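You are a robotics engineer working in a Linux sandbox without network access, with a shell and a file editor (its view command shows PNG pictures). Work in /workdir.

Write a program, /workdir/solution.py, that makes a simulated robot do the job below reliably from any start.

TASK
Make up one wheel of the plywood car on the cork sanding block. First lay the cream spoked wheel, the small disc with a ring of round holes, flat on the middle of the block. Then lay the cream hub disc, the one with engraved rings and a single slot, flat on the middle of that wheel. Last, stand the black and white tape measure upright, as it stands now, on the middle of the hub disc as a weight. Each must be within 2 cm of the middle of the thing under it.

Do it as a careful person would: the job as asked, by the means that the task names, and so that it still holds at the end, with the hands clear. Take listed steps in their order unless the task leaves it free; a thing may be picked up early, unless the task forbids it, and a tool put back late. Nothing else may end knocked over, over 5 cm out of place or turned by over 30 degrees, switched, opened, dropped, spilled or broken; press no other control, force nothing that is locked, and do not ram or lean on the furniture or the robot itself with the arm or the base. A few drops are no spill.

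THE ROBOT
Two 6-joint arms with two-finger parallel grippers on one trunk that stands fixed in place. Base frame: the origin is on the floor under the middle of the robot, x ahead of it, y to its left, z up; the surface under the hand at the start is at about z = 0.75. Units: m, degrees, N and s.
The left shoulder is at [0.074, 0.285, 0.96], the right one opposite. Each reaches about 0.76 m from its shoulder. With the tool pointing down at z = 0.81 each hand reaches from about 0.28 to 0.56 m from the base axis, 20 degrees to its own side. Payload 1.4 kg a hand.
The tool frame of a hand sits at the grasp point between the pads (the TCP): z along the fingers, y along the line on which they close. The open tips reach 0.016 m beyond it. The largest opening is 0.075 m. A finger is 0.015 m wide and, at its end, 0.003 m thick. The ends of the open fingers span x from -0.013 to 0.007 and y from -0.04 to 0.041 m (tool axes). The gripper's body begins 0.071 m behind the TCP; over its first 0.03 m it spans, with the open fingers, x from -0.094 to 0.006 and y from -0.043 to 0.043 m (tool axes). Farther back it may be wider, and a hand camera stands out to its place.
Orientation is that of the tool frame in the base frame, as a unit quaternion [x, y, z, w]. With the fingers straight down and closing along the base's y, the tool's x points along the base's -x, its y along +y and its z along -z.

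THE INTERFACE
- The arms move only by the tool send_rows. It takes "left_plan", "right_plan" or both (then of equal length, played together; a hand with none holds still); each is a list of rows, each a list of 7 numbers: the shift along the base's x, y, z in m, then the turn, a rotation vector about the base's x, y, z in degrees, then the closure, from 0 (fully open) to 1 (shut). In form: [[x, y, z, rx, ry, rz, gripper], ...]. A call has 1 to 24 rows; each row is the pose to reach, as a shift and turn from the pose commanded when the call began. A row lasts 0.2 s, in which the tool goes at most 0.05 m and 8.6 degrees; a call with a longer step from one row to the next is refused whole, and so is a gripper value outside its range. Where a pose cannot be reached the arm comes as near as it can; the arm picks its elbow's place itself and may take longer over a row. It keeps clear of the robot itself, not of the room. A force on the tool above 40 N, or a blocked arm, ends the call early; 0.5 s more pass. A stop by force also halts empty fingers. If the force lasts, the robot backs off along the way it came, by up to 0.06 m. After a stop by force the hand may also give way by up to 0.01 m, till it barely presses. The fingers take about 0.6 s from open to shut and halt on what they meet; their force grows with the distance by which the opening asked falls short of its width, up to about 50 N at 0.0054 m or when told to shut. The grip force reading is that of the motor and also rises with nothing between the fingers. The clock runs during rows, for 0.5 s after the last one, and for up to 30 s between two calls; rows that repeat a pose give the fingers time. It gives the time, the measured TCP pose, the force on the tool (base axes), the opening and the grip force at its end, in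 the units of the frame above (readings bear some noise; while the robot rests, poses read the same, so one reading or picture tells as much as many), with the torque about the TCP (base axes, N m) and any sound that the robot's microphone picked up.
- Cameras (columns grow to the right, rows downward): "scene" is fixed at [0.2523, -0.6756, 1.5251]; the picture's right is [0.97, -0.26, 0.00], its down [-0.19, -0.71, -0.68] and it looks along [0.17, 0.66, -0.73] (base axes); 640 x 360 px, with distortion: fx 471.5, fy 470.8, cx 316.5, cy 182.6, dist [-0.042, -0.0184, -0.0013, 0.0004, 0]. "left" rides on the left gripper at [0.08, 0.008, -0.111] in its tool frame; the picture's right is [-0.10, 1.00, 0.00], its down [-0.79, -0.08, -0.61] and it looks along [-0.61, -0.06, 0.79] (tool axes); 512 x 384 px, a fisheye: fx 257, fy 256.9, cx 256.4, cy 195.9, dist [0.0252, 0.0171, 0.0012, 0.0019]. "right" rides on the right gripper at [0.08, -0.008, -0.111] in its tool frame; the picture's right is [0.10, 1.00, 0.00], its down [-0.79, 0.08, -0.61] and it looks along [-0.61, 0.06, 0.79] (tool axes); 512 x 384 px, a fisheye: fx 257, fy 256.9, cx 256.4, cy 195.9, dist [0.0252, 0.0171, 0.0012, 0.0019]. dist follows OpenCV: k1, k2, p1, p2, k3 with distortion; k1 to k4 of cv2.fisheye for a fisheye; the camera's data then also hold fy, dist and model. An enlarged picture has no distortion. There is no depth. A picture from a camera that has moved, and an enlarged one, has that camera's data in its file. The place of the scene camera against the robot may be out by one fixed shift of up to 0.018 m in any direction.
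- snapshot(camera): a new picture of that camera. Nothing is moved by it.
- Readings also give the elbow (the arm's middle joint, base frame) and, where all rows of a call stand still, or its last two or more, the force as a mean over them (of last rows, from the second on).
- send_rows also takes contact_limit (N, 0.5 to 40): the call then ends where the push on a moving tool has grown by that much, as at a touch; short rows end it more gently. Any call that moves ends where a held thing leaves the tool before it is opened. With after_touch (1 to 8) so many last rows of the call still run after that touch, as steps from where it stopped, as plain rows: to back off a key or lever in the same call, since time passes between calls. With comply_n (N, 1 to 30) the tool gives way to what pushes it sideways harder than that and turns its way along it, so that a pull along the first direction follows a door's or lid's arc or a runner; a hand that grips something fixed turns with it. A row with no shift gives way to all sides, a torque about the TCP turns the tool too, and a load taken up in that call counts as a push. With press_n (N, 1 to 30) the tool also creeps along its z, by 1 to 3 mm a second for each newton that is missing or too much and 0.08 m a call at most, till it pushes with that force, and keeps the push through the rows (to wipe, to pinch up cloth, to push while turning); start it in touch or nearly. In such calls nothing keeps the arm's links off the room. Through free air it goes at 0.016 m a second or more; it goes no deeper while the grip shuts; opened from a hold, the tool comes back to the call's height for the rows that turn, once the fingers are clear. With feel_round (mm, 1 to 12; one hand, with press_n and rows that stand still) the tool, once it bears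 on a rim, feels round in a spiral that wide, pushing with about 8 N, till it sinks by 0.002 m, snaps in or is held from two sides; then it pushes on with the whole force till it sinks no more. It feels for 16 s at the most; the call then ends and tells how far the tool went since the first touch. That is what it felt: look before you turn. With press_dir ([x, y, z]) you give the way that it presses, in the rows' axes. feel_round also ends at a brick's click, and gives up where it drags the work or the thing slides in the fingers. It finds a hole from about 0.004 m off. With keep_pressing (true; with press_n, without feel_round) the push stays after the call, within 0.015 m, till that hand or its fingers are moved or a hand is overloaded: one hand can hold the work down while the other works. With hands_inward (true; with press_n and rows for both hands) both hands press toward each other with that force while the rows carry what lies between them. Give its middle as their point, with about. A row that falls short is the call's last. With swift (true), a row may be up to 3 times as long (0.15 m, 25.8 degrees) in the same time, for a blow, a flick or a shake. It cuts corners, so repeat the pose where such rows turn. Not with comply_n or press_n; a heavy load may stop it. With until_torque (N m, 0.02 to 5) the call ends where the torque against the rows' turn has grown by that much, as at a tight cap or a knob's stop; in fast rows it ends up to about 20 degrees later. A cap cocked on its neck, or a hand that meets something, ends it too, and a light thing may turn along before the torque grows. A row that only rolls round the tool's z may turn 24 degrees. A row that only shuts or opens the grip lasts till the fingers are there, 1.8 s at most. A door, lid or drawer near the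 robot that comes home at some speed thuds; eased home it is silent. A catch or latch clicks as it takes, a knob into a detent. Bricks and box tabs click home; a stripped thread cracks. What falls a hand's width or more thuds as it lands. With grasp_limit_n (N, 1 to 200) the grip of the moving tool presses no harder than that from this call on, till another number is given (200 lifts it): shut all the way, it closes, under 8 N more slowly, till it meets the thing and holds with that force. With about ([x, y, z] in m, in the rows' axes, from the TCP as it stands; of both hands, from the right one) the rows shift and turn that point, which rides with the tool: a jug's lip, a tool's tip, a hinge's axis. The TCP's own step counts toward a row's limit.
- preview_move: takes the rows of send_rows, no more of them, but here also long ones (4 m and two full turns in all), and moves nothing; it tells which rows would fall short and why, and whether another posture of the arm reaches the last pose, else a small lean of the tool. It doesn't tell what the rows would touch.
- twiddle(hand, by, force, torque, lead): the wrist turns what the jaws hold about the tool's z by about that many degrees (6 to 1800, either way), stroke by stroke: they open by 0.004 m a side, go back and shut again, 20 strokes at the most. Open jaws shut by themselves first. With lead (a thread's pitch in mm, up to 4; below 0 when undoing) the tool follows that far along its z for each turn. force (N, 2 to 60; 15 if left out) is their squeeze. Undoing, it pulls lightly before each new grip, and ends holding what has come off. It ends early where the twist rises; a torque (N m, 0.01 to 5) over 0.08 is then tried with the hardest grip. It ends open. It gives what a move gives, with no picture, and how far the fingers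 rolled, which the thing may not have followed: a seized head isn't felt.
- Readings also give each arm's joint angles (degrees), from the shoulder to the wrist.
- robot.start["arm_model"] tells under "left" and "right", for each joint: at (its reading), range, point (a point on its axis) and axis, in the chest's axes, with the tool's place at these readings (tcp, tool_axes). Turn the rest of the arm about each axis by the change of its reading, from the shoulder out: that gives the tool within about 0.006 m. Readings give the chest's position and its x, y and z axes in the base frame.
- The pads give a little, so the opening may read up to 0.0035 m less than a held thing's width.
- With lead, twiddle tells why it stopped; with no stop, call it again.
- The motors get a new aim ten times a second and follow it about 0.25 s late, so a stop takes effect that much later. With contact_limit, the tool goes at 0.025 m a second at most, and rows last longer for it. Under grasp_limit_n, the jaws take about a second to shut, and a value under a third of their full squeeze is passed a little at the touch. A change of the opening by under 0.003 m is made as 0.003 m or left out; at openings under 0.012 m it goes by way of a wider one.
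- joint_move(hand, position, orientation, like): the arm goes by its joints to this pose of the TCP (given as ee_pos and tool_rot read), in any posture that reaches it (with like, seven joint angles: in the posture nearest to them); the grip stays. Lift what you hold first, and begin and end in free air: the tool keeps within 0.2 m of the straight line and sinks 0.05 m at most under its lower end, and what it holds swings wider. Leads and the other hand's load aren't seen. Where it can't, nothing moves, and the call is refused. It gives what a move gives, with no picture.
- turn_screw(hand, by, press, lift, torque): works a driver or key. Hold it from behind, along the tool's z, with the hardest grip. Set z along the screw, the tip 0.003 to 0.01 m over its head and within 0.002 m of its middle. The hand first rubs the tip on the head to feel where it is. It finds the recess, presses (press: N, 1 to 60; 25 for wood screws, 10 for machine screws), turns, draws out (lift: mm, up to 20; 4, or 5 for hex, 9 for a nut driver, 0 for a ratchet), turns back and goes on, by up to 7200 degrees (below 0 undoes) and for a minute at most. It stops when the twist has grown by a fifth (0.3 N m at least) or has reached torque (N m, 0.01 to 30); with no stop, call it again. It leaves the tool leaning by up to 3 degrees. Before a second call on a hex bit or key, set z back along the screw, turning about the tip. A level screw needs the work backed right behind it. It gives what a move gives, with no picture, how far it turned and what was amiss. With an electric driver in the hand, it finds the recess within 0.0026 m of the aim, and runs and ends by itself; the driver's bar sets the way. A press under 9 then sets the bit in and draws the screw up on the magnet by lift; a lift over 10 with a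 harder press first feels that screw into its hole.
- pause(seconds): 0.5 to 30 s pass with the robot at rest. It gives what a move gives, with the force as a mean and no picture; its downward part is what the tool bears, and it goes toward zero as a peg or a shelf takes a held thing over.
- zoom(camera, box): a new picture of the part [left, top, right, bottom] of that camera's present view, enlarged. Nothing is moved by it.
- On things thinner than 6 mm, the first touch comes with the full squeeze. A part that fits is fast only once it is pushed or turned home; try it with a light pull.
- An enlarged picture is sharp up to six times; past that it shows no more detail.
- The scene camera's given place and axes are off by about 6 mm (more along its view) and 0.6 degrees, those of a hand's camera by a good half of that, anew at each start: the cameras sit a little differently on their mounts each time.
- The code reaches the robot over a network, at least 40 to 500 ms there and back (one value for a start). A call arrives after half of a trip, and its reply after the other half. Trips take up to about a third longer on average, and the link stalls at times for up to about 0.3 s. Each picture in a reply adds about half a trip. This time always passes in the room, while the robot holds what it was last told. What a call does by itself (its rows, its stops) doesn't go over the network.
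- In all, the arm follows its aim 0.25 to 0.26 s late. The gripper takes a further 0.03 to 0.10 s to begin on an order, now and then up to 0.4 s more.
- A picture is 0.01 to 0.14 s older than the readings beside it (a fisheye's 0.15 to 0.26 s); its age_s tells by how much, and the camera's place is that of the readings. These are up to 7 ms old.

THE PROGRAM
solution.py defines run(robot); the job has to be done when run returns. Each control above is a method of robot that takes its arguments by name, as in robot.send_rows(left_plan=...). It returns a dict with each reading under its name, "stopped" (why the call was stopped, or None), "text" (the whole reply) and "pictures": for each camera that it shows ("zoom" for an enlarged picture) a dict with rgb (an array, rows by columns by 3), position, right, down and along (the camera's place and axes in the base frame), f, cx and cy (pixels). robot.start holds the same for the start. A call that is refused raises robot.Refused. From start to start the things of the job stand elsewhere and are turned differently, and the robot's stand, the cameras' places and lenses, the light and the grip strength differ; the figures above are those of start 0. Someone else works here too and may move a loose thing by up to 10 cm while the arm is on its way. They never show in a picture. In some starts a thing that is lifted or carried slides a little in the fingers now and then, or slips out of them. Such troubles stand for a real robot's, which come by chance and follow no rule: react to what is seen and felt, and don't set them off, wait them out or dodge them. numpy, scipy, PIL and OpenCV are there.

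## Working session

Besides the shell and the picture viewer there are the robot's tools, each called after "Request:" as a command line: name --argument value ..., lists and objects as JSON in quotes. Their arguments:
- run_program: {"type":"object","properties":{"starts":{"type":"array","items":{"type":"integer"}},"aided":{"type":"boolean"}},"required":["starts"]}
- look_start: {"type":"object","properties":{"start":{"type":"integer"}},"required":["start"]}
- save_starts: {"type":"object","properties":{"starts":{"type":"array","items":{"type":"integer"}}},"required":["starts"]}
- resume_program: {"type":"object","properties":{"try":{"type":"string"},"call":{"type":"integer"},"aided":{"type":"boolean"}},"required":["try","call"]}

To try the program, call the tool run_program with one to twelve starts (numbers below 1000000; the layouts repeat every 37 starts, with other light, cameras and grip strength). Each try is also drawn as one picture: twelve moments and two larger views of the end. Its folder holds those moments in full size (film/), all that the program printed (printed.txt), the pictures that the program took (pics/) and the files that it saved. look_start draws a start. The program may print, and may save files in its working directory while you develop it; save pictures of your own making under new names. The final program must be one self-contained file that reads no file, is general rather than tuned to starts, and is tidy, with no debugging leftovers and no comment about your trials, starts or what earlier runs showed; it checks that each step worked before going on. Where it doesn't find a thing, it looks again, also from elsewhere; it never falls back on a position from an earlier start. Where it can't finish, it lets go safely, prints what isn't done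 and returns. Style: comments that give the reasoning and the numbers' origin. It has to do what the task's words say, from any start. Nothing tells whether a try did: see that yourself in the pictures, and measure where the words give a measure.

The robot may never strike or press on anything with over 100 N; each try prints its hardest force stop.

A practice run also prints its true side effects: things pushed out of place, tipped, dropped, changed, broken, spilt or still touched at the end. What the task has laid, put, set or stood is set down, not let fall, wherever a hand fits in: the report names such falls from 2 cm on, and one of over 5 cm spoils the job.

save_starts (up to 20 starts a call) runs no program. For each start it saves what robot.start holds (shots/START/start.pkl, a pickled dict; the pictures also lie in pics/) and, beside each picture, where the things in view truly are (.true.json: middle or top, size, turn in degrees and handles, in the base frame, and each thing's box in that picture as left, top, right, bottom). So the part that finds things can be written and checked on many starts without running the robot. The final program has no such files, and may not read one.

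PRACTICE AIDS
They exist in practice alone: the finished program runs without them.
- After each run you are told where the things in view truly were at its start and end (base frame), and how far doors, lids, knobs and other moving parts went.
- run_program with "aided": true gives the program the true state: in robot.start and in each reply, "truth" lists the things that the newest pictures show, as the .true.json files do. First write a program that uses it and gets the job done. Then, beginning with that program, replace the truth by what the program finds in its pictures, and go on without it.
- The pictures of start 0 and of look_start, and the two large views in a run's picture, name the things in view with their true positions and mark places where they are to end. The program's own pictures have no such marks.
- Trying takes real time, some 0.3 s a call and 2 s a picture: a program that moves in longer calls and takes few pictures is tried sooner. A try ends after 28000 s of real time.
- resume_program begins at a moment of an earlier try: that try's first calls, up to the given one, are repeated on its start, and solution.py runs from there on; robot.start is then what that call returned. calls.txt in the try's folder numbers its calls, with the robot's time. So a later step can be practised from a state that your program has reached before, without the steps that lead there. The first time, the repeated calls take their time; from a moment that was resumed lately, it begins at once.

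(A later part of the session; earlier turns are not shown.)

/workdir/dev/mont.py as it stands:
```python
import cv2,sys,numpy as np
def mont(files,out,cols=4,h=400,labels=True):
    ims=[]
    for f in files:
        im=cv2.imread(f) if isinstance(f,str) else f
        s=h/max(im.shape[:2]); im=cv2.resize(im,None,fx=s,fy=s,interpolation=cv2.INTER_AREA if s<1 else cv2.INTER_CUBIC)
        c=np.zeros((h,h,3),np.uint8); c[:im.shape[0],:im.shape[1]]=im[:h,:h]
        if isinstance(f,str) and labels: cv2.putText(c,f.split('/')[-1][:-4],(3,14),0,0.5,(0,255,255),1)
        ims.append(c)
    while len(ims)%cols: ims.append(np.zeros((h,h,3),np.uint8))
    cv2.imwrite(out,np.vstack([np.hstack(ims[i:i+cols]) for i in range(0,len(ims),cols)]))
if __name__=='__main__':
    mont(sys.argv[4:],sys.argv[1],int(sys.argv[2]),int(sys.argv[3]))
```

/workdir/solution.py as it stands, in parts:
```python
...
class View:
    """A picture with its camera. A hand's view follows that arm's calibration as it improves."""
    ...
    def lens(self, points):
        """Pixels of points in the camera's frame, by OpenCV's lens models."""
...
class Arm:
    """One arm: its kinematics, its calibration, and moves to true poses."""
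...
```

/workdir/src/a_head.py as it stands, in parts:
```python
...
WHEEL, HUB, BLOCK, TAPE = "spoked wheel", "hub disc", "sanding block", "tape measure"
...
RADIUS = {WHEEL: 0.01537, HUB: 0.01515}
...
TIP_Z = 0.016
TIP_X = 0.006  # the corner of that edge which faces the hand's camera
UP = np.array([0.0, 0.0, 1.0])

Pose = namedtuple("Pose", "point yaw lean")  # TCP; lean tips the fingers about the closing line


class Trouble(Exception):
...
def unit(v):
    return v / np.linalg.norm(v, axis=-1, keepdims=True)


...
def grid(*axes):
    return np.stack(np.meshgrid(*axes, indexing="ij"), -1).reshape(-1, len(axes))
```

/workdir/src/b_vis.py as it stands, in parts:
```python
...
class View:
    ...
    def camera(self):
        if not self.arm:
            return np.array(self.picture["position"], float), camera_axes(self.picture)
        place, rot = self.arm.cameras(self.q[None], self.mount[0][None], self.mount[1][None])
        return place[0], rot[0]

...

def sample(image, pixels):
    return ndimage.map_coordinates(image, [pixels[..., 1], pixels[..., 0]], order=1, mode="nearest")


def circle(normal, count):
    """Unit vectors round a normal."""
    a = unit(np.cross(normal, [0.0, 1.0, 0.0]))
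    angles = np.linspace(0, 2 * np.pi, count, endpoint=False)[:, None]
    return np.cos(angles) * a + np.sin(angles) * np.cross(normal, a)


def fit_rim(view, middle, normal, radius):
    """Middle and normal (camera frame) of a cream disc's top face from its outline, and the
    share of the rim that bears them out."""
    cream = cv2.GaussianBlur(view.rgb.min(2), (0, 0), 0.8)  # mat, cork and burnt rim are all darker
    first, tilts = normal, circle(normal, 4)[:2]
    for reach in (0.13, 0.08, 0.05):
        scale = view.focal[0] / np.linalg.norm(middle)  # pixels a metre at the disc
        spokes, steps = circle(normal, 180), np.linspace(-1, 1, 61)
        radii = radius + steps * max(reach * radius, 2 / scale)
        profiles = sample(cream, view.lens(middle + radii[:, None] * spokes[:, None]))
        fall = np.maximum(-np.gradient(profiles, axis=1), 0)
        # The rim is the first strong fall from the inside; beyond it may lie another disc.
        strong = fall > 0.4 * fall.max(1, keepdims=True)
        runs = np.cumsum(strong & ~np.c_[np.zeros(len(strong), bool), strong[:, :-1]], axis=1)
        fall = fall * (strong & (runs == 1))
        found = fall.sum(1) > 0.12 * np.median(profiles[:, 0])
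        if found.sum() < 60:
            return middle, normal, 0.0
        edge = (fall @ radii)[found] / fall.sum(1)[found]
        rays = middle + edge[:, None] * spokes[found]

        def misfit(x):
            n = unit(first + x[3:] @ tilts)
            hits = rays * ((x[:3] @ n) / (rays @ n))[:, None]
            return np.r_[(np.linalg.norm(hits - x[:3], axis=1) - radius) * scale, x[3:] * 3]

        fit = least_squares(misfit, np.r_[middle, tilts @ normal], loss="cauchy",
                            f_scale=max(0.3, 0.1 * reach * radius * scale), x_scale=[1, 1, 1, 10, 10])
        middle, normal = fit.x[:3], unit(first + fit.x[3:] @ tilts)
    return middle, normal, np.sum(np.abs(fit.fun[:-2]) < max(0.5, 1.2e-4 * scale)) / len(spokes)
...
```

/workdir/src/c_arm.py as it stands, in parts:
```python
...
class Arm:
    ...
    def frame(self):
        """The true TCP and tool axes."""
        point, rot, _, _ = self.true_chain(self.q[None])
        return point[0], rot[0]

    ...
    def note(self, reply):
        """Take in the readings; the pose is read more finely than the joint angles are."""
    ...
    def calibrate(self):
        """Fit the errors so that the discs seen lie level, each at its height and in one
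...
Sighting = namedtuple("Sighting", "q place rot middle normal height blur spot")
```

```bash
cd /workdir; f=($(ls runs/006_start4/pics/*zoom.png)); python3 dev/mont.py tmp/a.png 5 380 ${f[@]:0:5} ${f[@]:12:2} ${f[@]:21:2} ${f[@]:25:1}; cat > dev/logwrap.py <<'E'


# ==== DEV ONLY
import pickle as _pickle, traceback as _tb, contextlib as _cl
class _Log:
    def __init__(s, robot):
        s._r = robot; s.start = robot.start; s.Refused = robot.Refused; s.log = [("start", {}, robot.start)]
    def __getattr__(s, n):
        f = getattr(s._r, n)
        def g(**k):
            r = f(**k); s.log.append((n, k, r)); return r
        return g
_run = run
def run(robot):
    np.set_printoptions(precision=2, suppress=True, linewidth=200, legacy="1.25")
    L = _Log(robot)
    with open("out.txt", "w") as o, _cl.redirect_stdout(o):
        try:
            _run(L)
        except Exception:
            print("CRASH", _tb.format_exc())
        finally:
            _pickle.dump(L.log, open("log.pkl", "wb"))
E
```

```text
(no output)
```

View /workdir/tmp/a.png

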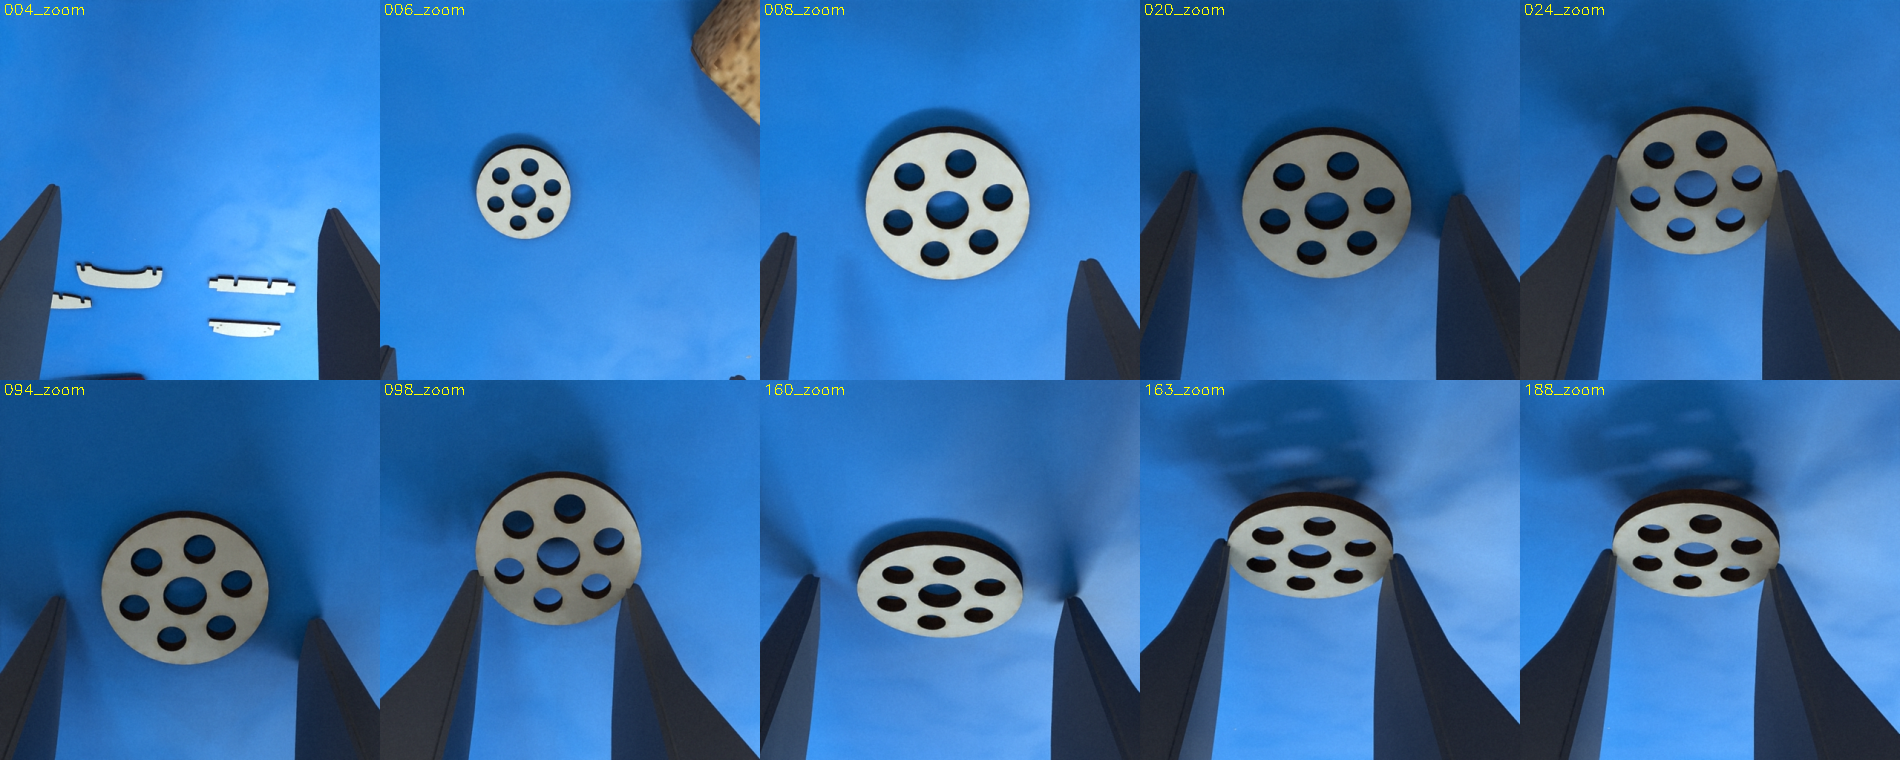

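```bash
cd /workdir; cat > tmp/ov.py <<'E'
import sys,pickle,numpy as np,cv2; sys.path.insert(0,'.'); sys.path.insert(0,'dev')
import solution as S
from mont import mont
ims=[]
L=pickle.load(open('runs/006_start4/log.pkl','rb'))
class R: start=L[0][2]
for side in('left','right'):
    a=S.Arm(R,side); v=S.View(R.start['pictures'][side],a); pl,rot=v.mount
    if side=='right': pl=pl+[-0.003,0,0.004]
    im=cv2.resize(v.picture['rgb'][...,::-1],None,fx=2,fy=2,interpolation=cv2.INTER_CUBIC); im=(255*(im/255.)**0.6).astype('uint8')
    for s in(-1,1):
        for z,x0,t in [(0.016,-0.006,0.003),(-0.007,-0.031,0.009),(-0.031,-0.057,0.022),(-0.04,-0.094,0.026),(-0.052,-0.094,0.026)]:
            P=np.array([[0.006,0,z],[0.006,t,z],[x0,t,z],[x0,0,z]]); P[:,1]=s*(P[:,1]+0.0375)
            cv2.polylines(im,[np.int32(v.lens((P-pl)@rot)*2)],True,(0,255,255),1)
    P=np.array([[0.006,y,-0.052] for y in np.linspace(-0.06,0.06,9)]); cv2.polylines(im,[np.int32(v.lens((P-pl)@rot)*2)],False,(0,0,255),1)
    P=np.array([[-0.094,y,-0.04] for y in np.linspace(-0.06,0.06,9)]); cv2.polylines(im,[np.int32(v.lens((P-pl)@rot)*2)],False,(0,255,0),1)
    ims.append(im[250:,100:930])
cv2.imwrite('tmp/a.png',np.hstack(ims))
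E
python3 tmp/ov.py
```

```text
(no output)
```

View /workdir/tmp/a.png

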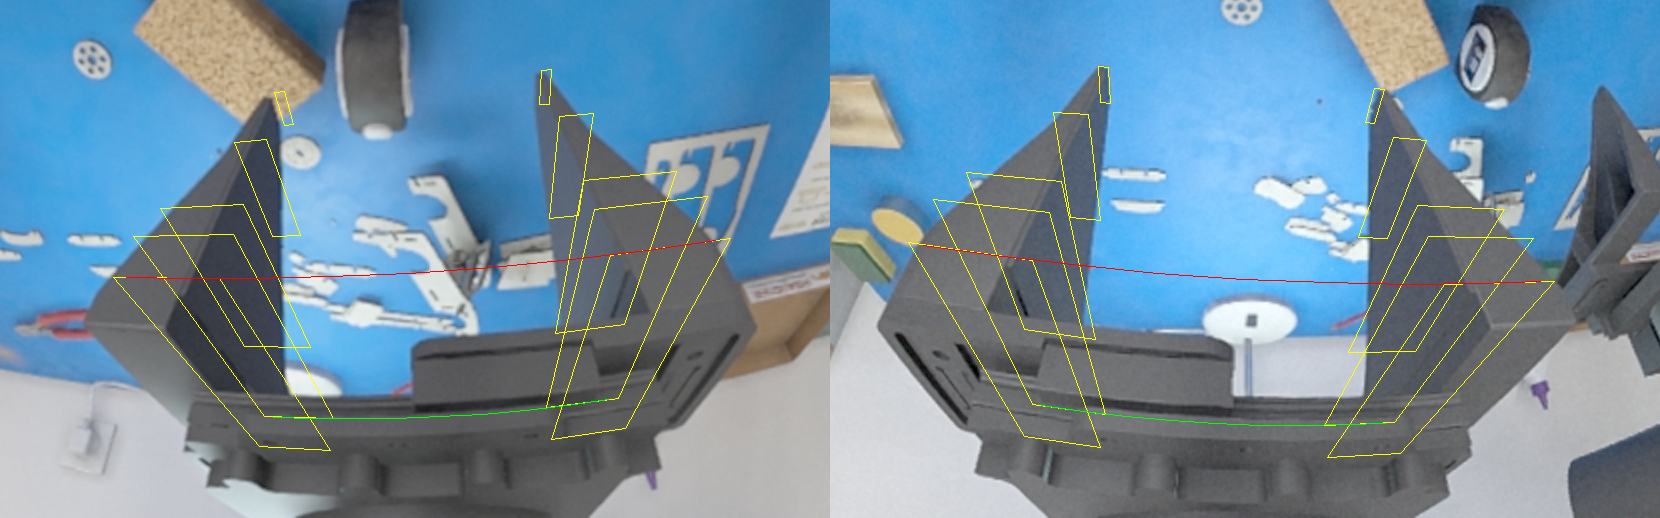

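```bash
cd /workdir; python3 - <<'E'
s=open('src/b_vis.py').read()
i=s.index('def sample(')
head=s[:i]
new='''def sample(image, pixels):
    return ndimage.map_coordinates(image, [pixels[..., 1], pixels[..., 0]], order=1, mode="nearest")


def circle(normal, count):
    """Unit vectors round a normal."""
    a = unit(np.cross(normal, [0.0, 1.0, 0.0]))
    angles = np.linspace(0, 2 * np.pi, count, endpoint=False)[:, None]
    return np.cos(angles) * a + np.sin(angles) * np.cross(normal, a)


def blueness(rgb):
    """About 0.3 to 0.9 on the mat, 0 on what is cream, white or black, -0.3 on cork."""
    return (rgb[..., 2] - rgb[..., 0]) / (rgb[..., 2] + rgb[..., 0] + 20)


def creaminess(rgb):
    """Brightness less colour, so that a disc in shadow still stands out from the lit mat."""
    return np.maximum(rgb.min(-1) - 0.4 * np.abs(rgb[..., 2] - rgb[..., 0]), 0)


class Plan:
    """A picture redrawn on a level square, a millimetre to the pixel; columns run along x."""

    STEP = 0.001

    def __init__(self, view, centre, half):
        self.eye, rot = view.camera()
        self.corner = np.asarray(centre) - [half, half, 0]
        steps = np.arange(0, 2 * half, self.STEP)
        points = self.corner + np.stack(np.broadcast_arrays(steps, steps[:, None], 0), -1)
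        pixels = view.lens((points - self.eye) @ rot).astype(np.float32)
        shrink = self.STEP * view.focal[0] / np.linalg.norm(centre - self.eye)
        rgb = cv2.GaussianBlur(view.rgb, (0, 0), max(0.3, 0.4 * shrink))
        self.rgb = cv2.remap(rgb, pixels, None, cv2.INTER_LINEAR, borderMode=cv2.BORDER_REPLICATE)
        self.known = cv2.remap(view.open_part(), pixels, None, cv2.INTER_NEAREST)

    def pixels(self, points):
        """Where the camera's rays through these points meet the square."""
        rays = points - self.eye
        hits = self.eye + rays * ((self.corner[2] - self.eye[2]) / rays[..., 2:])
        return (hits - self.corner)[..., :2] / self.STEP

    def peaks(self, score, least, reach, count):
        """The best local maxima of a score within reach of the middle, with their pixels."""
        rows, columns = np.nonzero((score > least) & (score == cv2.dilate(score, np.ones((21, 21)))))
        near = np.hypot(rows - len(score) / 2, columns - len(score) / 2) < reach / self.STEP
        best = sorted(zip(rows[near], columns[near]), key=lambda at: -score[at])[:count]
        return [(self.corner + np.array([at[1], at[0], 0]) * self.STEP, at) for at in best]


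# -- the discs

Disc = namedtuple("Disc", "name point normal view middle facing")  # the last two: camera frame


def round_spots(view, centre, reach, count=5):
    """Bright round spots of about a disc's size at the centre's height, with their radii."""
    plan = Plan(view, centre, reach + 0.02)
    cream = cv2.GaussianBlur(creaminess(plan.rgb), (0, 0), 1.0)
    slopes = np.array(np.gradient(cream))
    slopes *= plan.known / (np.hypot(*slopes) + 3)  # only a slope's direction counts, above noise
    offsets = np.mgrid[-20:21, -20:21].astype(np.float32)
    distance = np.hypot(*offsets) + 1e-6
    radii = np.arange(13, 18.1, 0.7)  # in mm; an uncalibrated view's scale is up to 15 % out
    votes = []
    for radius in radii:
        ring = np.exp(-((distance - radius) / 0.9) ** 2)
        kernels = -offsets / distance * ring / ring.sum()
        votes.append(sum(cv2.filter2D(slope, -1, kernel) for slope, kernel in zip(slopes, kernels)))
    votes = np.array(votes)
    return [(point, radii[votes[:, at[0], at[1]].argmax()] * plan.STEP)
            for point, at in plan.peaks(votes.max(0), 0.35, reach, count)]


def fit_rim(view, cream, middle, normal, radius):
    """Middle and normal (camera frame) of a disc's top face from its outline, and the share
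    of the rim that bears them out."""
    first, tilts = normal, circle(normal, 4)[:2]
    for reach in (0.14, 0.1, 0.06, 0.05):  # of the radius; the wheel's holes end at 0.83
        scale = view.focal[0] / np.linalg.norm(middle)  # pixels a metre at the disc
        spokes = circle(normal, 180)
        radii = radius + np.linspace(-1, 1, 61) * max(reach * radius, 3 / scale)
        profiles = sample(cream, view.lens(middle + radii[:, None] * spokes[:, None]))
        fall = np.maximum(-np.gradient(profiles, axis=1), 0)
        # The rim is the first strong fall from the inside; beyond it may lie another disc.
        strong = fall > 0.4 * fall.max(1, keepdims=True)
        runs = np.cumsum(strong & ~np.c_[np.zeros(len(strong), bool), strong[:, :-1]], axis=1)
        fall = fall * (strong & (runs == 1))
        found = fall.sum(1) > 0.12 * np.median(profiles.max(1))
        if found.sum() < len(spokes) / 3:
            return middle, normal, 0.0
        rays = middle + ((fall @ radii)[found] / fall.sum(1)[found])[:, None] * spokes[found]

        def misfit(x):
            n = unit(first + x[3:] @ tilts)
            hits = rays * ((x[:3] @ n) / (rays @ n))[:, None]
            return np.r_[(np.linalg.norm(hits - x[:3], axis=1) - radius) * scale, x[3:] * 3]

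        fit = least_squares(misfit, np.r_[middle, tilts @ normal], loss="cauchy",
                            f_scale=max(0.3, 0.1 * reach * radius * scale),
                            x_scale=[1, 1, 1, 10, 10])
        middle, normal = fit.x[:3], unit(first + fit.x[3:] @ tilts)
    return middle, normal, np.sum(np.abs(fit.fun[:-2]) < max(0.5, 1.2e-4 * scale)) / len(spokes)


def read_disc(view, point, seeming_radius):
    """The disc at a round spot of an enlarged picture, or None where it is something else."""
    place, rot = view.camera()
    cream = cv2.GaussianBlur(creaminess(view.rgb), (0, 0), 0.8)
    radius = RADIUS[WHEEL]
    middle = (point - place) @ rot * radius / seeming_radius
    middle, facing, support = fit_rim(view, cream, middle, UP @ rot, radius)
    if support < 0.55:
        return None
    spokes = circle(facing, 72)
    face, ring, core = (sample(cream, view.lens(middle + share * radius * spokes))
                        for share in (0.9, 0.65, 0.05))
    # The wheel's six holes lie at 0.65 of its radius, where the hub is whole; both are open
    # in the middle. The face by the rim gives the brightness to compare with.
    ring = ring / (face + 5)
    holes = 2 * np.abs(np.fft.rfft(ring)[6]) / len(ring)
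    if np.median(face) < 40 or core.mean() > 0.8 * np.median(face):
        return None
    if holes > 0.25:
        name = WHEEL
    elif holes < 0.12 and ring.mean() > 0.75:
        name = HUB
    else:
        return None
    middle = middle * RADIUS[name] / radius
    return Disc(name, place + rot @ middle, rot @ facing, view, middle, facing)


# -- the fingertips


def tip_rays(view):
    """The camera's place, its rays to the near corners of the two pads and those corners
    (tool frame), or None unless both stand against the mat."""
    red, _, blue = np.moveaxis(cv2.GaussianBlur(view.rgb, (0, 0), 0.8), -1, 0)
    place, rot = view.mount
    corners = np.array([PAD_CORNER * [1, side, 1] + [0, side * view.width / 2, 0] for side in (-1, 1)])
    rays = []
    for corner in corners:
        # Up and inward in the picture, the pad's corner is the finger's farthest point.
        guess, onward = view.lens((corner + [[0, 0, 0], [0.001, -0.001 * np.sign(corner[1]), 0]] - place) @ rot)
        way = unit(onward - guess)
        reach = 0.012 * view.focal[0] / np.linalg.norm(corner - place)  # 4 times the mount's error
        offsets = np.arange(-reach, reach, 0.25)
        pixels = guess + offsets[:, None, None] * way + offsets[:, None] * [-way[1], way[0]]
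        blues = sample(blue - red, pixels)
        labels, _ = ndimage.label(blues < (np.percentile(blues, 3) + np.median(blues)) / 2)
        sizes = np.bincount(labels.ravel())
        sizes[0] = 0
        along, across = np.nonzero(labels == sizes.argmax())
        if np.median(blues) < 60 or not 0.01 < len(along) / labels.size < 0.45:
            return None
        end = along >= along.max() - 2
        pixel = pixels[along[end], across[end]].mean(0)
        if np.linalg.norm(pixel - guess) > 0.8 * reach:
            return None
        rays.append(unit(rot @ np.r_[(pixel - view.centre) / view.focal, 1]))
    return place, np.array(rays), corners


'''
head=head.rstrip('\n')+'''

    def open_part(self):
        """1 where the picture shows the room, 0 at its border and on the hand's own gripper."""
        mask = np.zeros(self.rgb.shape[:2], np.float32)
        mask[2:-2, 2:-2] = 1
        if self.picture.get("model") == "fisheye":
            rows, columns = np.indices(mask.shape)
            mask[np.hypot(columns - self.centre[0], rows - self.centre[1]) > 1.08 * self.focal[0]] = 0
        if self.arm:
            place, rot = self.mount
            for part in gripper_parts(self.width, margin=0.003):
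                pixels = self.lens((part - place - self.arm.errors[12:]) @ rot)
                cv2.fillConvexPoly(mask, cv2.convexHull(pixels.astype(np.int32)), 0)
        return mask


'''
open('src/b_vis.py','w').write(head+new)
s=open('src/a_head.py').read()
s=s.replace('''TIP_X = 0.006  # the corner of that edge which faces the hand's camera
''','''TIP_X = 0.006  # the corner of that edge which faces the hand's camera
PAD_CORNER = np.array([0.006, 0.0, 0.016])  # that corner as the camera sees it, from the jaw's line
# A finger's cross-sections as measured in pictures: z, its least x, its thickness.
FINGER = [(0.016, -0.006, 0.003), (-0.007, -0.031, 0.009), (-0.031, -0.057, 0.02),
          (-0.04, -0.094, 0.024), (-0.066, -0.094, 0.027)]
''')
s+='''def gripper_parts(gap, margin=0.0):
    """Corners of convex pieces of the gripper, in the tool frame."""
    parts = [grid([TIP_X + margin, -0.094], np.linspace(-0.065, 0.065, 5), [-0.056 + margin, -0.1])]
    for side in (-1, 1):
        cuts = [grid([TIP_X + margin, x - margin], side * (gap / 2 + np.array([-margin, thick + margin])), [z])
                for z, x, thick in FINGER]
        parts += [np.vstack(pair) for pair in zip(cuts, cuts[1:])]
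    return parts


'''
open('src/a_head.py','w').write(s)
E
cat src/a_head.py src/b_vis.py src/c_arm.py > dev/core.py
cat > tmp/t4.py <<'E'
import sys,pickle,numpy as np,cv2,time; sys.path.insert(0,'dev')
import core as S
np.set_printoptions(precision=2,suppress=True,linewidth=200,legacy='1.25')
for run in sys.argv[1:]:
    L=pickle.load(open(f'runs/{run}/log.pkl','rb'))
    class R: start=L[0][2]
    a=S.Arm(R,'right'); k=0
    for n,kw,r in L:
        if 'right_ee_pos' in r: a.note(r)
        if n=='zoom':
            k+=1; v=S.View(r['pictures']['zoom'],a); t=S.tip_rays(v); o=f'{k} w {a.width*1000:.1f} '
            if t is not None:
                pl,rays,c=t; P=pl+rays*((0.016-pl[2])/rays[:,2])[:,None]; o+=f'sep {1000*np.linalg.norm(P[0]-P[1]):.2f} mid {P.mean(0)*1000} '
                if k==1: a.tip_rays=t; a.calibrate()
            if k>1:
                p,Rt=a.frame(); c=p+Rt@[0,0,0.013]; held=a.width<0.032
                if not held: c[2]=0.753
                t0=time.time(); sp=S.round_spots(v,c,0.05); d=[S.read_disc(v,*s) for s in sp]; 
                o+=f'spots {len(sp)} '
                for x in d:
                    if x:
                        o+=f'{x.name} {x.point*1000} {np.degrees(x.normal[:2])} tool {Rt.T@(x.point-p)*1000} over {[round(1000*((p+Rt@[0.006,s*a.width/2,0.016]-x.point)@x.normal+0.003),2) for s in (-1,1)]}'
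                        if k in(2,3): a.sightings.append(S.Sighting(v.q,*v.mount,x.middle,x.facing,0.753,np.radians(0.12),'a')); a.calibrate()
            print(o)
            if k>15 and '25' in run: break
E
python3 tmp/t4.py 006_start4 006_start25
```

```text
1 w 74.9 sep 79.40 mid [ 4.92  0.92 16.  ] 
2 w 74.9 sep 79.04 mid [ 6.5   0.92 16.  ] spots 1 spoked wheel [ 374.13 -162.41  748.71] [5.67 1.06] tool [ 15.39 -14.29 107.09] over [92.91, 97.08]
3 w 46.1 sep 48.38 mid [ 6.84  0.89 16.  ] spots 1 spoked wheel [ 386.06 -161.22  752.93] [ 0.13 -0.59] tool [ 1.32  2.14 41.7 ] over [29.1, 28.35]
4 w 45.8 spots 1 spoked wheel [ 386.07 -161.1   753.11] [0.14 0.17] tool [ 2.5   1.09 16.1 ] over [2.99, 3.19]
5 w 29.4 spots 1 spoked wheel [ 384.95 -162.69  762.08] [0.27 0.39] tool [ 2.48  0.44 16.04] over [2.95, 3.12]
6 w 46.4 sep 48.81 mid [ 6.63  1.07 16.  ] spots 1 spoked wheel [ 387.01 -162.65  753.29] [0.11 0.05] tool [ 5.04 -0.41 40.56] over [27.55, 27.56]
7 w 46.1 sep 48.88 mid [ 6.62  0.6  16.  ] spots 1 spoked wheel [ 386.81 -162.34  753.2 ] [0.2  0.08] tool [ 5.9  -0.23 15.81] over [2.78, 2.84]
8 w 29.1 spots 1 spoked wheel [ 385.78 -162.89  761.31] [0.33 0.15] tool [ 6.18  0.28 15.98] over [2.92, 3.05]
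9 w 46.1 sep 48.58 mid [ 6.72  0.83 16.  ] spots 1 spoked wheel [ 386.84 -161.    753.03] [-0.05  0.12] tool [-0.72  0.92 42.28] over [29.18, 29.48]
10 w 46.1 sep 48.56 mid [ 6.83  1.11 16.  ] spots 1 spoked wheel [ 387.02 -161.48  753.02] [0.15 0.14] tool [-2.59  0.16 16.19] over [3.16, 3.24]
11 w 29.4 spots 1 spoked wheel [ 386.7  -160.61  761.38] [0.07 0.17] tool [-1.96  0.42 15.94] over [2.98, 3.01]
12 w 46.4 sep 48.84 mid [ 6.59  0.71 16.  ] spots 1 spoked wheel [ 388.72 -161.    753.46] [0.11 0.04] tool [ 7.74  0.49 41.  ] over [27.97, 28.05]
13 w 46.1 sep 48.85 mid [ 6.81  0.98 16.  ] spots 1 spoked wheel [ 388.82 -160.72  753.3 ] [0.1 0.1] tool [10.98 -0.89 15.78] over [2.66, 2.95]
14 w 27.2 spots 1 spoked wheel [ 384.14 -160.41  762.28] [0.38 0.09] tool [12.79  0.36 15.87] over [2.85, 2.91]
15 w 46.1 sep 48.49 mid [ 6.73  1.06 16.  ] spots 1 spoked wheel [ 384.53 -158.56  753.3 ] [ 0.04 -0.03] tool [ 0.01  1.85 40.27] over [27.41, 27.11]
16 w 45.8 sep 48.36 mid [ 6.83  0.89 16.  ] spots 1 spoked wheel [ 384.84 -159.18  753.21] [0.07 0.16] tool [-5.39 -0.57 16.01] over [2.92, 3.08]
17 w 29.1 spots 1 spoked wheel [ 384.7  -159.82  761.44] [0.23 0.39] tool [-5.41  0.14 15.87] over [2.78, 2.99]
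18 w 46.1 sep 48.72 mid [ 6.59  1.09 16.  ] spots 1 spoked wheel [ 387.02 -158.34  753.12] [-0.16  0.05] tool [ 6.6   0.42 41.15] over [27.83, 27.69]
19 w 45.8 sep 48.98 mid [ 6.96  0.83 16.  ] spots 1 spoked wheel [ 387.04 -159.34  752.83] [-0.06  0.12] tool [ 3.59 -1.33 16.75] over [3.2, 3.29]
20 w 29.1 spots 1 spoked wheel [ 385.49 -158.98  760.66] [ 0.32 -0.02] tool [ 3.9  -0.05 16.76] over [3.31, 3.29]
21 w 46.1 sep 48.76 mid [ 6.65  0.98 16.  ] spots 1 spoked wheel [ 389.54 -156.32  753.25] [-0.25 -0.11] tool [12.77  2.69 39.48] over [27.22, 27.11]
22 w 45.8 sep 48.80 mid [ 7.13  0.9  16.  ] spots 1 spoked wheel [ 389.22 -156.71  753.05] [-0.14 -0.06] tool [ 6.18 -0.67 16.26] over [3.37, 3.25]
23 w 29.1 spots 1 spoked wheel [ 386.21 -157.67  761.84] [0.53 0.37] tool [ 6.3   0.1  15.95] over [3.05, 3.12]
24 w 46.1 sep 48.69 mid [ 6.78  0.75 16.  ] spots 1 spoked wheel [ 393.36 -155.21  753.11] [-0.16 -0.05] tool [16.68  1.61 39.44] over [28.71, 28.78]
25 w 45.8 spots 1 spoked wheel [ 393.08 -154.83  753.15] [-0.12 -0.1 ] tool [ 8.77  0.93 14.9 ] over [3.44, 3.0]
26 w 28.5 spots 1 spoked wheel [ 389.12 -154.85  761.53] [0.89 0.29] tool [ 9.92  0.68 14.34] over [3.16, 3.33]
27 w 45.4 sep 48.12 mid [ 7.02  1.03 16.  ] spots 1 spoked wheel [ 391.28 -153.53  753.18] [-0.21 -0.19] tool [16.09  1.1  37.61] over [27.07, 26.64]
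28 w 45.1 spots 1 spoked wheel [ 391.5  -154.67  752.97] [-0.1  -0.08] tool [ 4.25 -2.29 17.42] over [3.52, 3.47]
29 w 29.1 spots 1 spoked wheel [ 386.41 -154.4   760.28] [1.59 0.22] tool [ 5.34  0.1  16.7 ] over [3.28, 3.36]
1 w 75.0 sep 74.78 mid [ 5.01 -1.23 16.  ] 
2 w 75.0 sep 74.65 mid [ 5.03 -1.24 16.  ] spots 1 spoked wheel [ 408.14 -221.72  749.58] [2.49 1.93] tool [  9.59  -7.   106.16] over [91.31, 95.14]
3 w 46.0 sep 45.95 mid [ 4.97 -1.07 16.  ] spots 1 spoked wheel [ 415.01 -221.04  752.59] [ 0.27 -0.29] tool [ 1.71 -0.2  41.29] over [28.38, 28.09]
4 w 46.0 spots 1 spoked wheel [ 416.57 -220.78  752.79] [0.27 0.11] tool [ 2.5  -0.35 14.78] over [1.66, 1.86]
5 w 28.8 spots 1 spoked wheel [ 413.14 -221.69  759.68] [0.75 0.26] tool [ 2.27  0.16 15.6 ] over [2.61, 2.59]
6 w 46.0 sep 45.98 mid [ 4.55 -1.24 16.  ] spots 1 spoked wheel [ 417.57 -221.15  752.83] [0.08 0.03] tool [ 5.73 -0.81 41.87] over [28.83, 28.91]
7 w 46.0 spots 1 spoked wheel [ 417.23 -220.07  752.62] [0.26 0.02] tool [ 7.21  0.65 15.17] over [2.11, 2.23]
8 w 28.8 spots 1 spoked wheel [ 411.46 -222.53  759.77] [1.39 0.53] tool [ 6.96  0.03 15.06] over [1.98, 2.15]
9 w 45.7 sep 45.64 mid [ 5.07 -1.23 16.  ] spots 1 spoked wheel [ 416.44 -220.81  752.75] [-0.   -0.01] tool [ 1.54  3.84 41.45] over [28.59, 28.29]
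10 w 45.7 spots 1 spoked wheel [ 416.54 -222.02  752.53] [0.19 0.1 ] tool [-0.35 -1.5  15.31] over [2.11, 2.36]
11 w 29.0 spots 1 spoked wheel [ 412.43 -221.91  759.97] [0.74 0.3 ] tool [-0.9   0.12 15.79] over [2.78, 2.74]
12 w 46.0 sep 46.07 mid [ 5.09 -1.5  16.  ] spots 1 spoked wheel [ 415.75 -222.47  753.12] [0.15 0.16] tool [11.55 -4.16 42.49] over [29.36, 29.79]
13 w 46.0 sep 46.08 mid [ 4.63 -1.41 16.  ] spots 1 spoked wheel [ 416.04 -220.42  752.81] [ 0.28 -0.02] tool [11.08  1.64 14.81] over [1.86, 1.96]
14 w 0.0 sep 0.00 mid [ 5.32 -1.1  16.  ] spots 0 
15 w 46.2 sep 46.21 mid [ 4.72 -1.45 16.  ] spots 0 
16 w 46.2 sep 46.30 mid [ 4.9  -1.58 16.  ] spots 0 
```

```bash
cd /workdir && ls -la . src dev tmp runs && cat src/a_head.py
```

```text
.:
total 60
drwxr-xr-x  9 agent agent  4096 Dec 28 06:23 .
drwxr-xr-x 22 root  root   4096 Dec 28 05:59 ..
drwxr-xr-x  2 agent agent  4096 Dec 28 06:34 dev
drwxr-xr-x  2 agent agent  4096 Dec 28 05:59 pics
drwxr-xr-x  9 agent agent  4096 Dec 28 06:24 runs
drwxr-xr-x 42 agent agent  4096 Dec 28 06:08 shots
-rw-r--r--  1 agent agent 23600 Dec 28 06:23 solution.py
drwxr-xr-x  2 agent agent  4096 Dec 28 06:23 src
drwxr-xr-x  3 agent agent  4096 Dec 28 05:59 start0
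drwxr-xr-x  2 agent agent  4096 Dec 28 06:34 tmp

dev:
total 60
drwxr-xr-x 2 agent agent  4096 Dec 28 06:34 .
drwxr-xr-x 9 agent agent  4096 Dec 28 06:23 ..
-rw-r--r-- 1 agent agent 24732 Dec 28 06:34 core.py
-rw-r--r-- 1 agent agent  2083 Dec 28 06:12 explore_head.py
-rw-r--r-- 1 agent agent  1098 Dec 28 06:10 geo.py
-rw-r--r-- 1 agent agent  1333 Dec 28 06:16 kin.py
-rw-r--r-- 1 agent agent   745 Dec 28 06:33 logwrap.py
-rw-r--r-- 1 agent agent   731 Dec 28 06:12 mont.py
-rw-r--r-- 1 agent agent  2070 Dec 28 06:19 vis0.py

runs:
total 36
drwxr-xr-x 9 agent agent 4096 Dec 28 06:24 .
drwxr-xr-x 9 agent agent 4096 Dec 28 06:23 ..
drwxr-xr-x 4 agent agent 4096 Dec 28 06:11 003_start0
drwxr-xr-x 4 agent agent 4096 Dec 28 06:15 004_start0
drwxr-xr-x 4 agent agent 4096 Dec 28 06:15 004_start9
drwxr-xr-x 4 agent agent 4096 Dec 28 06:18 005_start25
drwxr-xr-x 4 agent agent 4096 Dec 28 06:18 005_start4
drwxr-xr-x 4 agent agent 4096 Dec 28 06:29 006_start25
drwxr-xr-x 4 agent agent 4096 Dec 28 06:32 006_start4

src:
total 36
drwxr-xr-x 2 agent agent  4096 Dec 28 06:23 .
drwxr-xr-x 9 agent agent  4096 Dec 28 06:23 ..
-rw-r--r-- 1 agent agent  3043 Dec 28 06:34 a_head.py
-rw-r--r-- 1 agent agent 10977 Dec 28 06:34 b_vis.py
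-rw-r--r-- 1 agent agent 10712 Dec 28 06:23 c_arm.py

tmp:
total 16116
drwxr-xr-x 2 agent agent    4096 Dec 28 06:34 .
drwxr-xr-x 9 agent agent    4096 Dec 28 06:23 ..
-rw-r--r-- 1 agent agent 1028285 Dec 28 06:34 a.png
-rw-r--r-- 1 agent agent 3078140 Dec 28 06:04 b.png
-rw-r--r-- 1 agent agent 2950265 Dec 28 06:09 b0.png
-rw-r--r-- 1 agent agent 3165161 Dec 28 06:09 b1.png
-rw-r--r-- 1 agent agent 2981559 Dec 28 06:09 b2.png
-rw-r--r-- 1 agent agent 3246549 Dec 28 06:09 c.png
-rw-r--r-- 1 agent agent    1172 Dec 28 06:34 ov.py
-rw-r--r-- 1 agent agent    1219 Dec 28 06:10 t1.py
-rw-r--r-- 1 agent agent     990 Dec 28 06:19 t2.py
-rw-r--r-- 1 agent agent    1858 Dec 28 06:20 t3.py
-rw-r--r-- 1 agent agent    1435 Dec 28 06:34 t4.py
-rw-r--r-- 1 agent agent     869 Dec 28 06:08 tab.py
-rw-r--r-- 1 agent agent    2685 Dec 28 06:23 x1.py
-rw-r--r-- 1 agent agent    1396 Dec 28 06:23 x2.py
"""Stack the spoked wheel, the hub disc and the tape measure on the cork sanding block.

The discs are 3 mm thick, so they are pinched by their rims with both fingertips resting on
the mat. That needs the hand level to about a degree, while its readings are 2 to 6 degrees
out. So every close picture of a disc, whose outline gives its place and its plane, goes into
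a running calibration of that arm, and every grasp and release is aimed by the hand's own
camera just before it is made. Lengths are in m, angles in degrees unless they are joints'.
"""
from collections import namedtuple

import cv2
import numpy as np
from scipy import ndimage
from scipy.optimize import least_squares, minimize
from scipy.spatial.transform import Rotation

WHEEL, HUB, BLOCK, TAPE = "spoked wheel", "hub disc", "sanding block", "tape measure"

# The table's height is the one given for the robot; the things' sizes are measured.
TABLE = 0.75
PLY = 0.003
RADIUS = {WHEEL: 0.01537, HUB: 0.01515}
BLOCK_SIZE = np.array([0.110, 0.062, 0.030])
TAPE_SIZE = np.array([0.072, 0.032, 0.067])

# The gripper in its tool frame, from its data sheet: a fingertip ends in a flat edge along x.
OPENING = 0.075
TIP_Z = 0.016
TIP_X = 0.006  # the corner of that edge which faces the hand's camera
PAD_CORNER = np.array([0.006, 0.0, 0.016])  # that corner as the camera sees it, from the jaw's line
# A finger's cross-sections as measured in pictures: z, its least x, its thickness.
FINGER = [(0.016, -0.006, 0.003), (-0.007, -0.031, 0.009), (-0.031, -0.057, 0.02),
          (-0.04, -0.094, 0.024), (-0.066, -0.094, 0.027)]
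UP = np.array([0.0, 0.0, 1.0])

Pose = namedtuple("Pose", "point yaw lean")  # TCP; lean tips the fingers about the closing line


class Trouble(Exception):
    """A step did not come off; its text says what was seen or felt."""


def unit(v):
    return v / np.linalg.norm(v, axis=-1, keepdims=True)


def turned(matrices, vectors):
    return np.einsum("...ij,...j->...i", matrices, vectors)


def tool_axes(yaw, lean):
    """The tool's axes with the closing line level; at 0, 0 the fingers point straight down."""
    angles = np.stack(np.broadcast_arrays(yaw, 180.0 - np.asarray(lean)), -1)
    return Rotation.from_euler("ZY", angles, degrees=True).as_matrix()


def heading(yaw):
    return np.array([np.cos(np.radians(yaw)), np.sin(np.radians(yaw)), 0.0])


def apart(a, b):
    """Distance as seen from above."""
    return float(np.hypot(a[0] - b[0], a[1] - b[1]))


def grid(*axes):
    return np.stack(np.meshgrid(*axes, indexing="ij"), -1).reshape(-1, len(axes))


def gripper_parts(gap, margin=0.0):
    """Corners of convex pieces of the gripper, in the tool frame."""
    parts = [grid([TIP_X + margin, -0.094], np.linspace(-0.065, 0.065, 5), [-0.056 + margin, -0.1])]
    for side in (-1, 1):
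        cuts = [grid([TIP_X + margin, x - margin], side * (gap / 2 + np.array([-margin, thick + margin])), [z])
                for z, x, thick in FINGER]
        parts += [np.vstack(pair) for pair in zip(cuts, cuts[1:])]
    return parts
```

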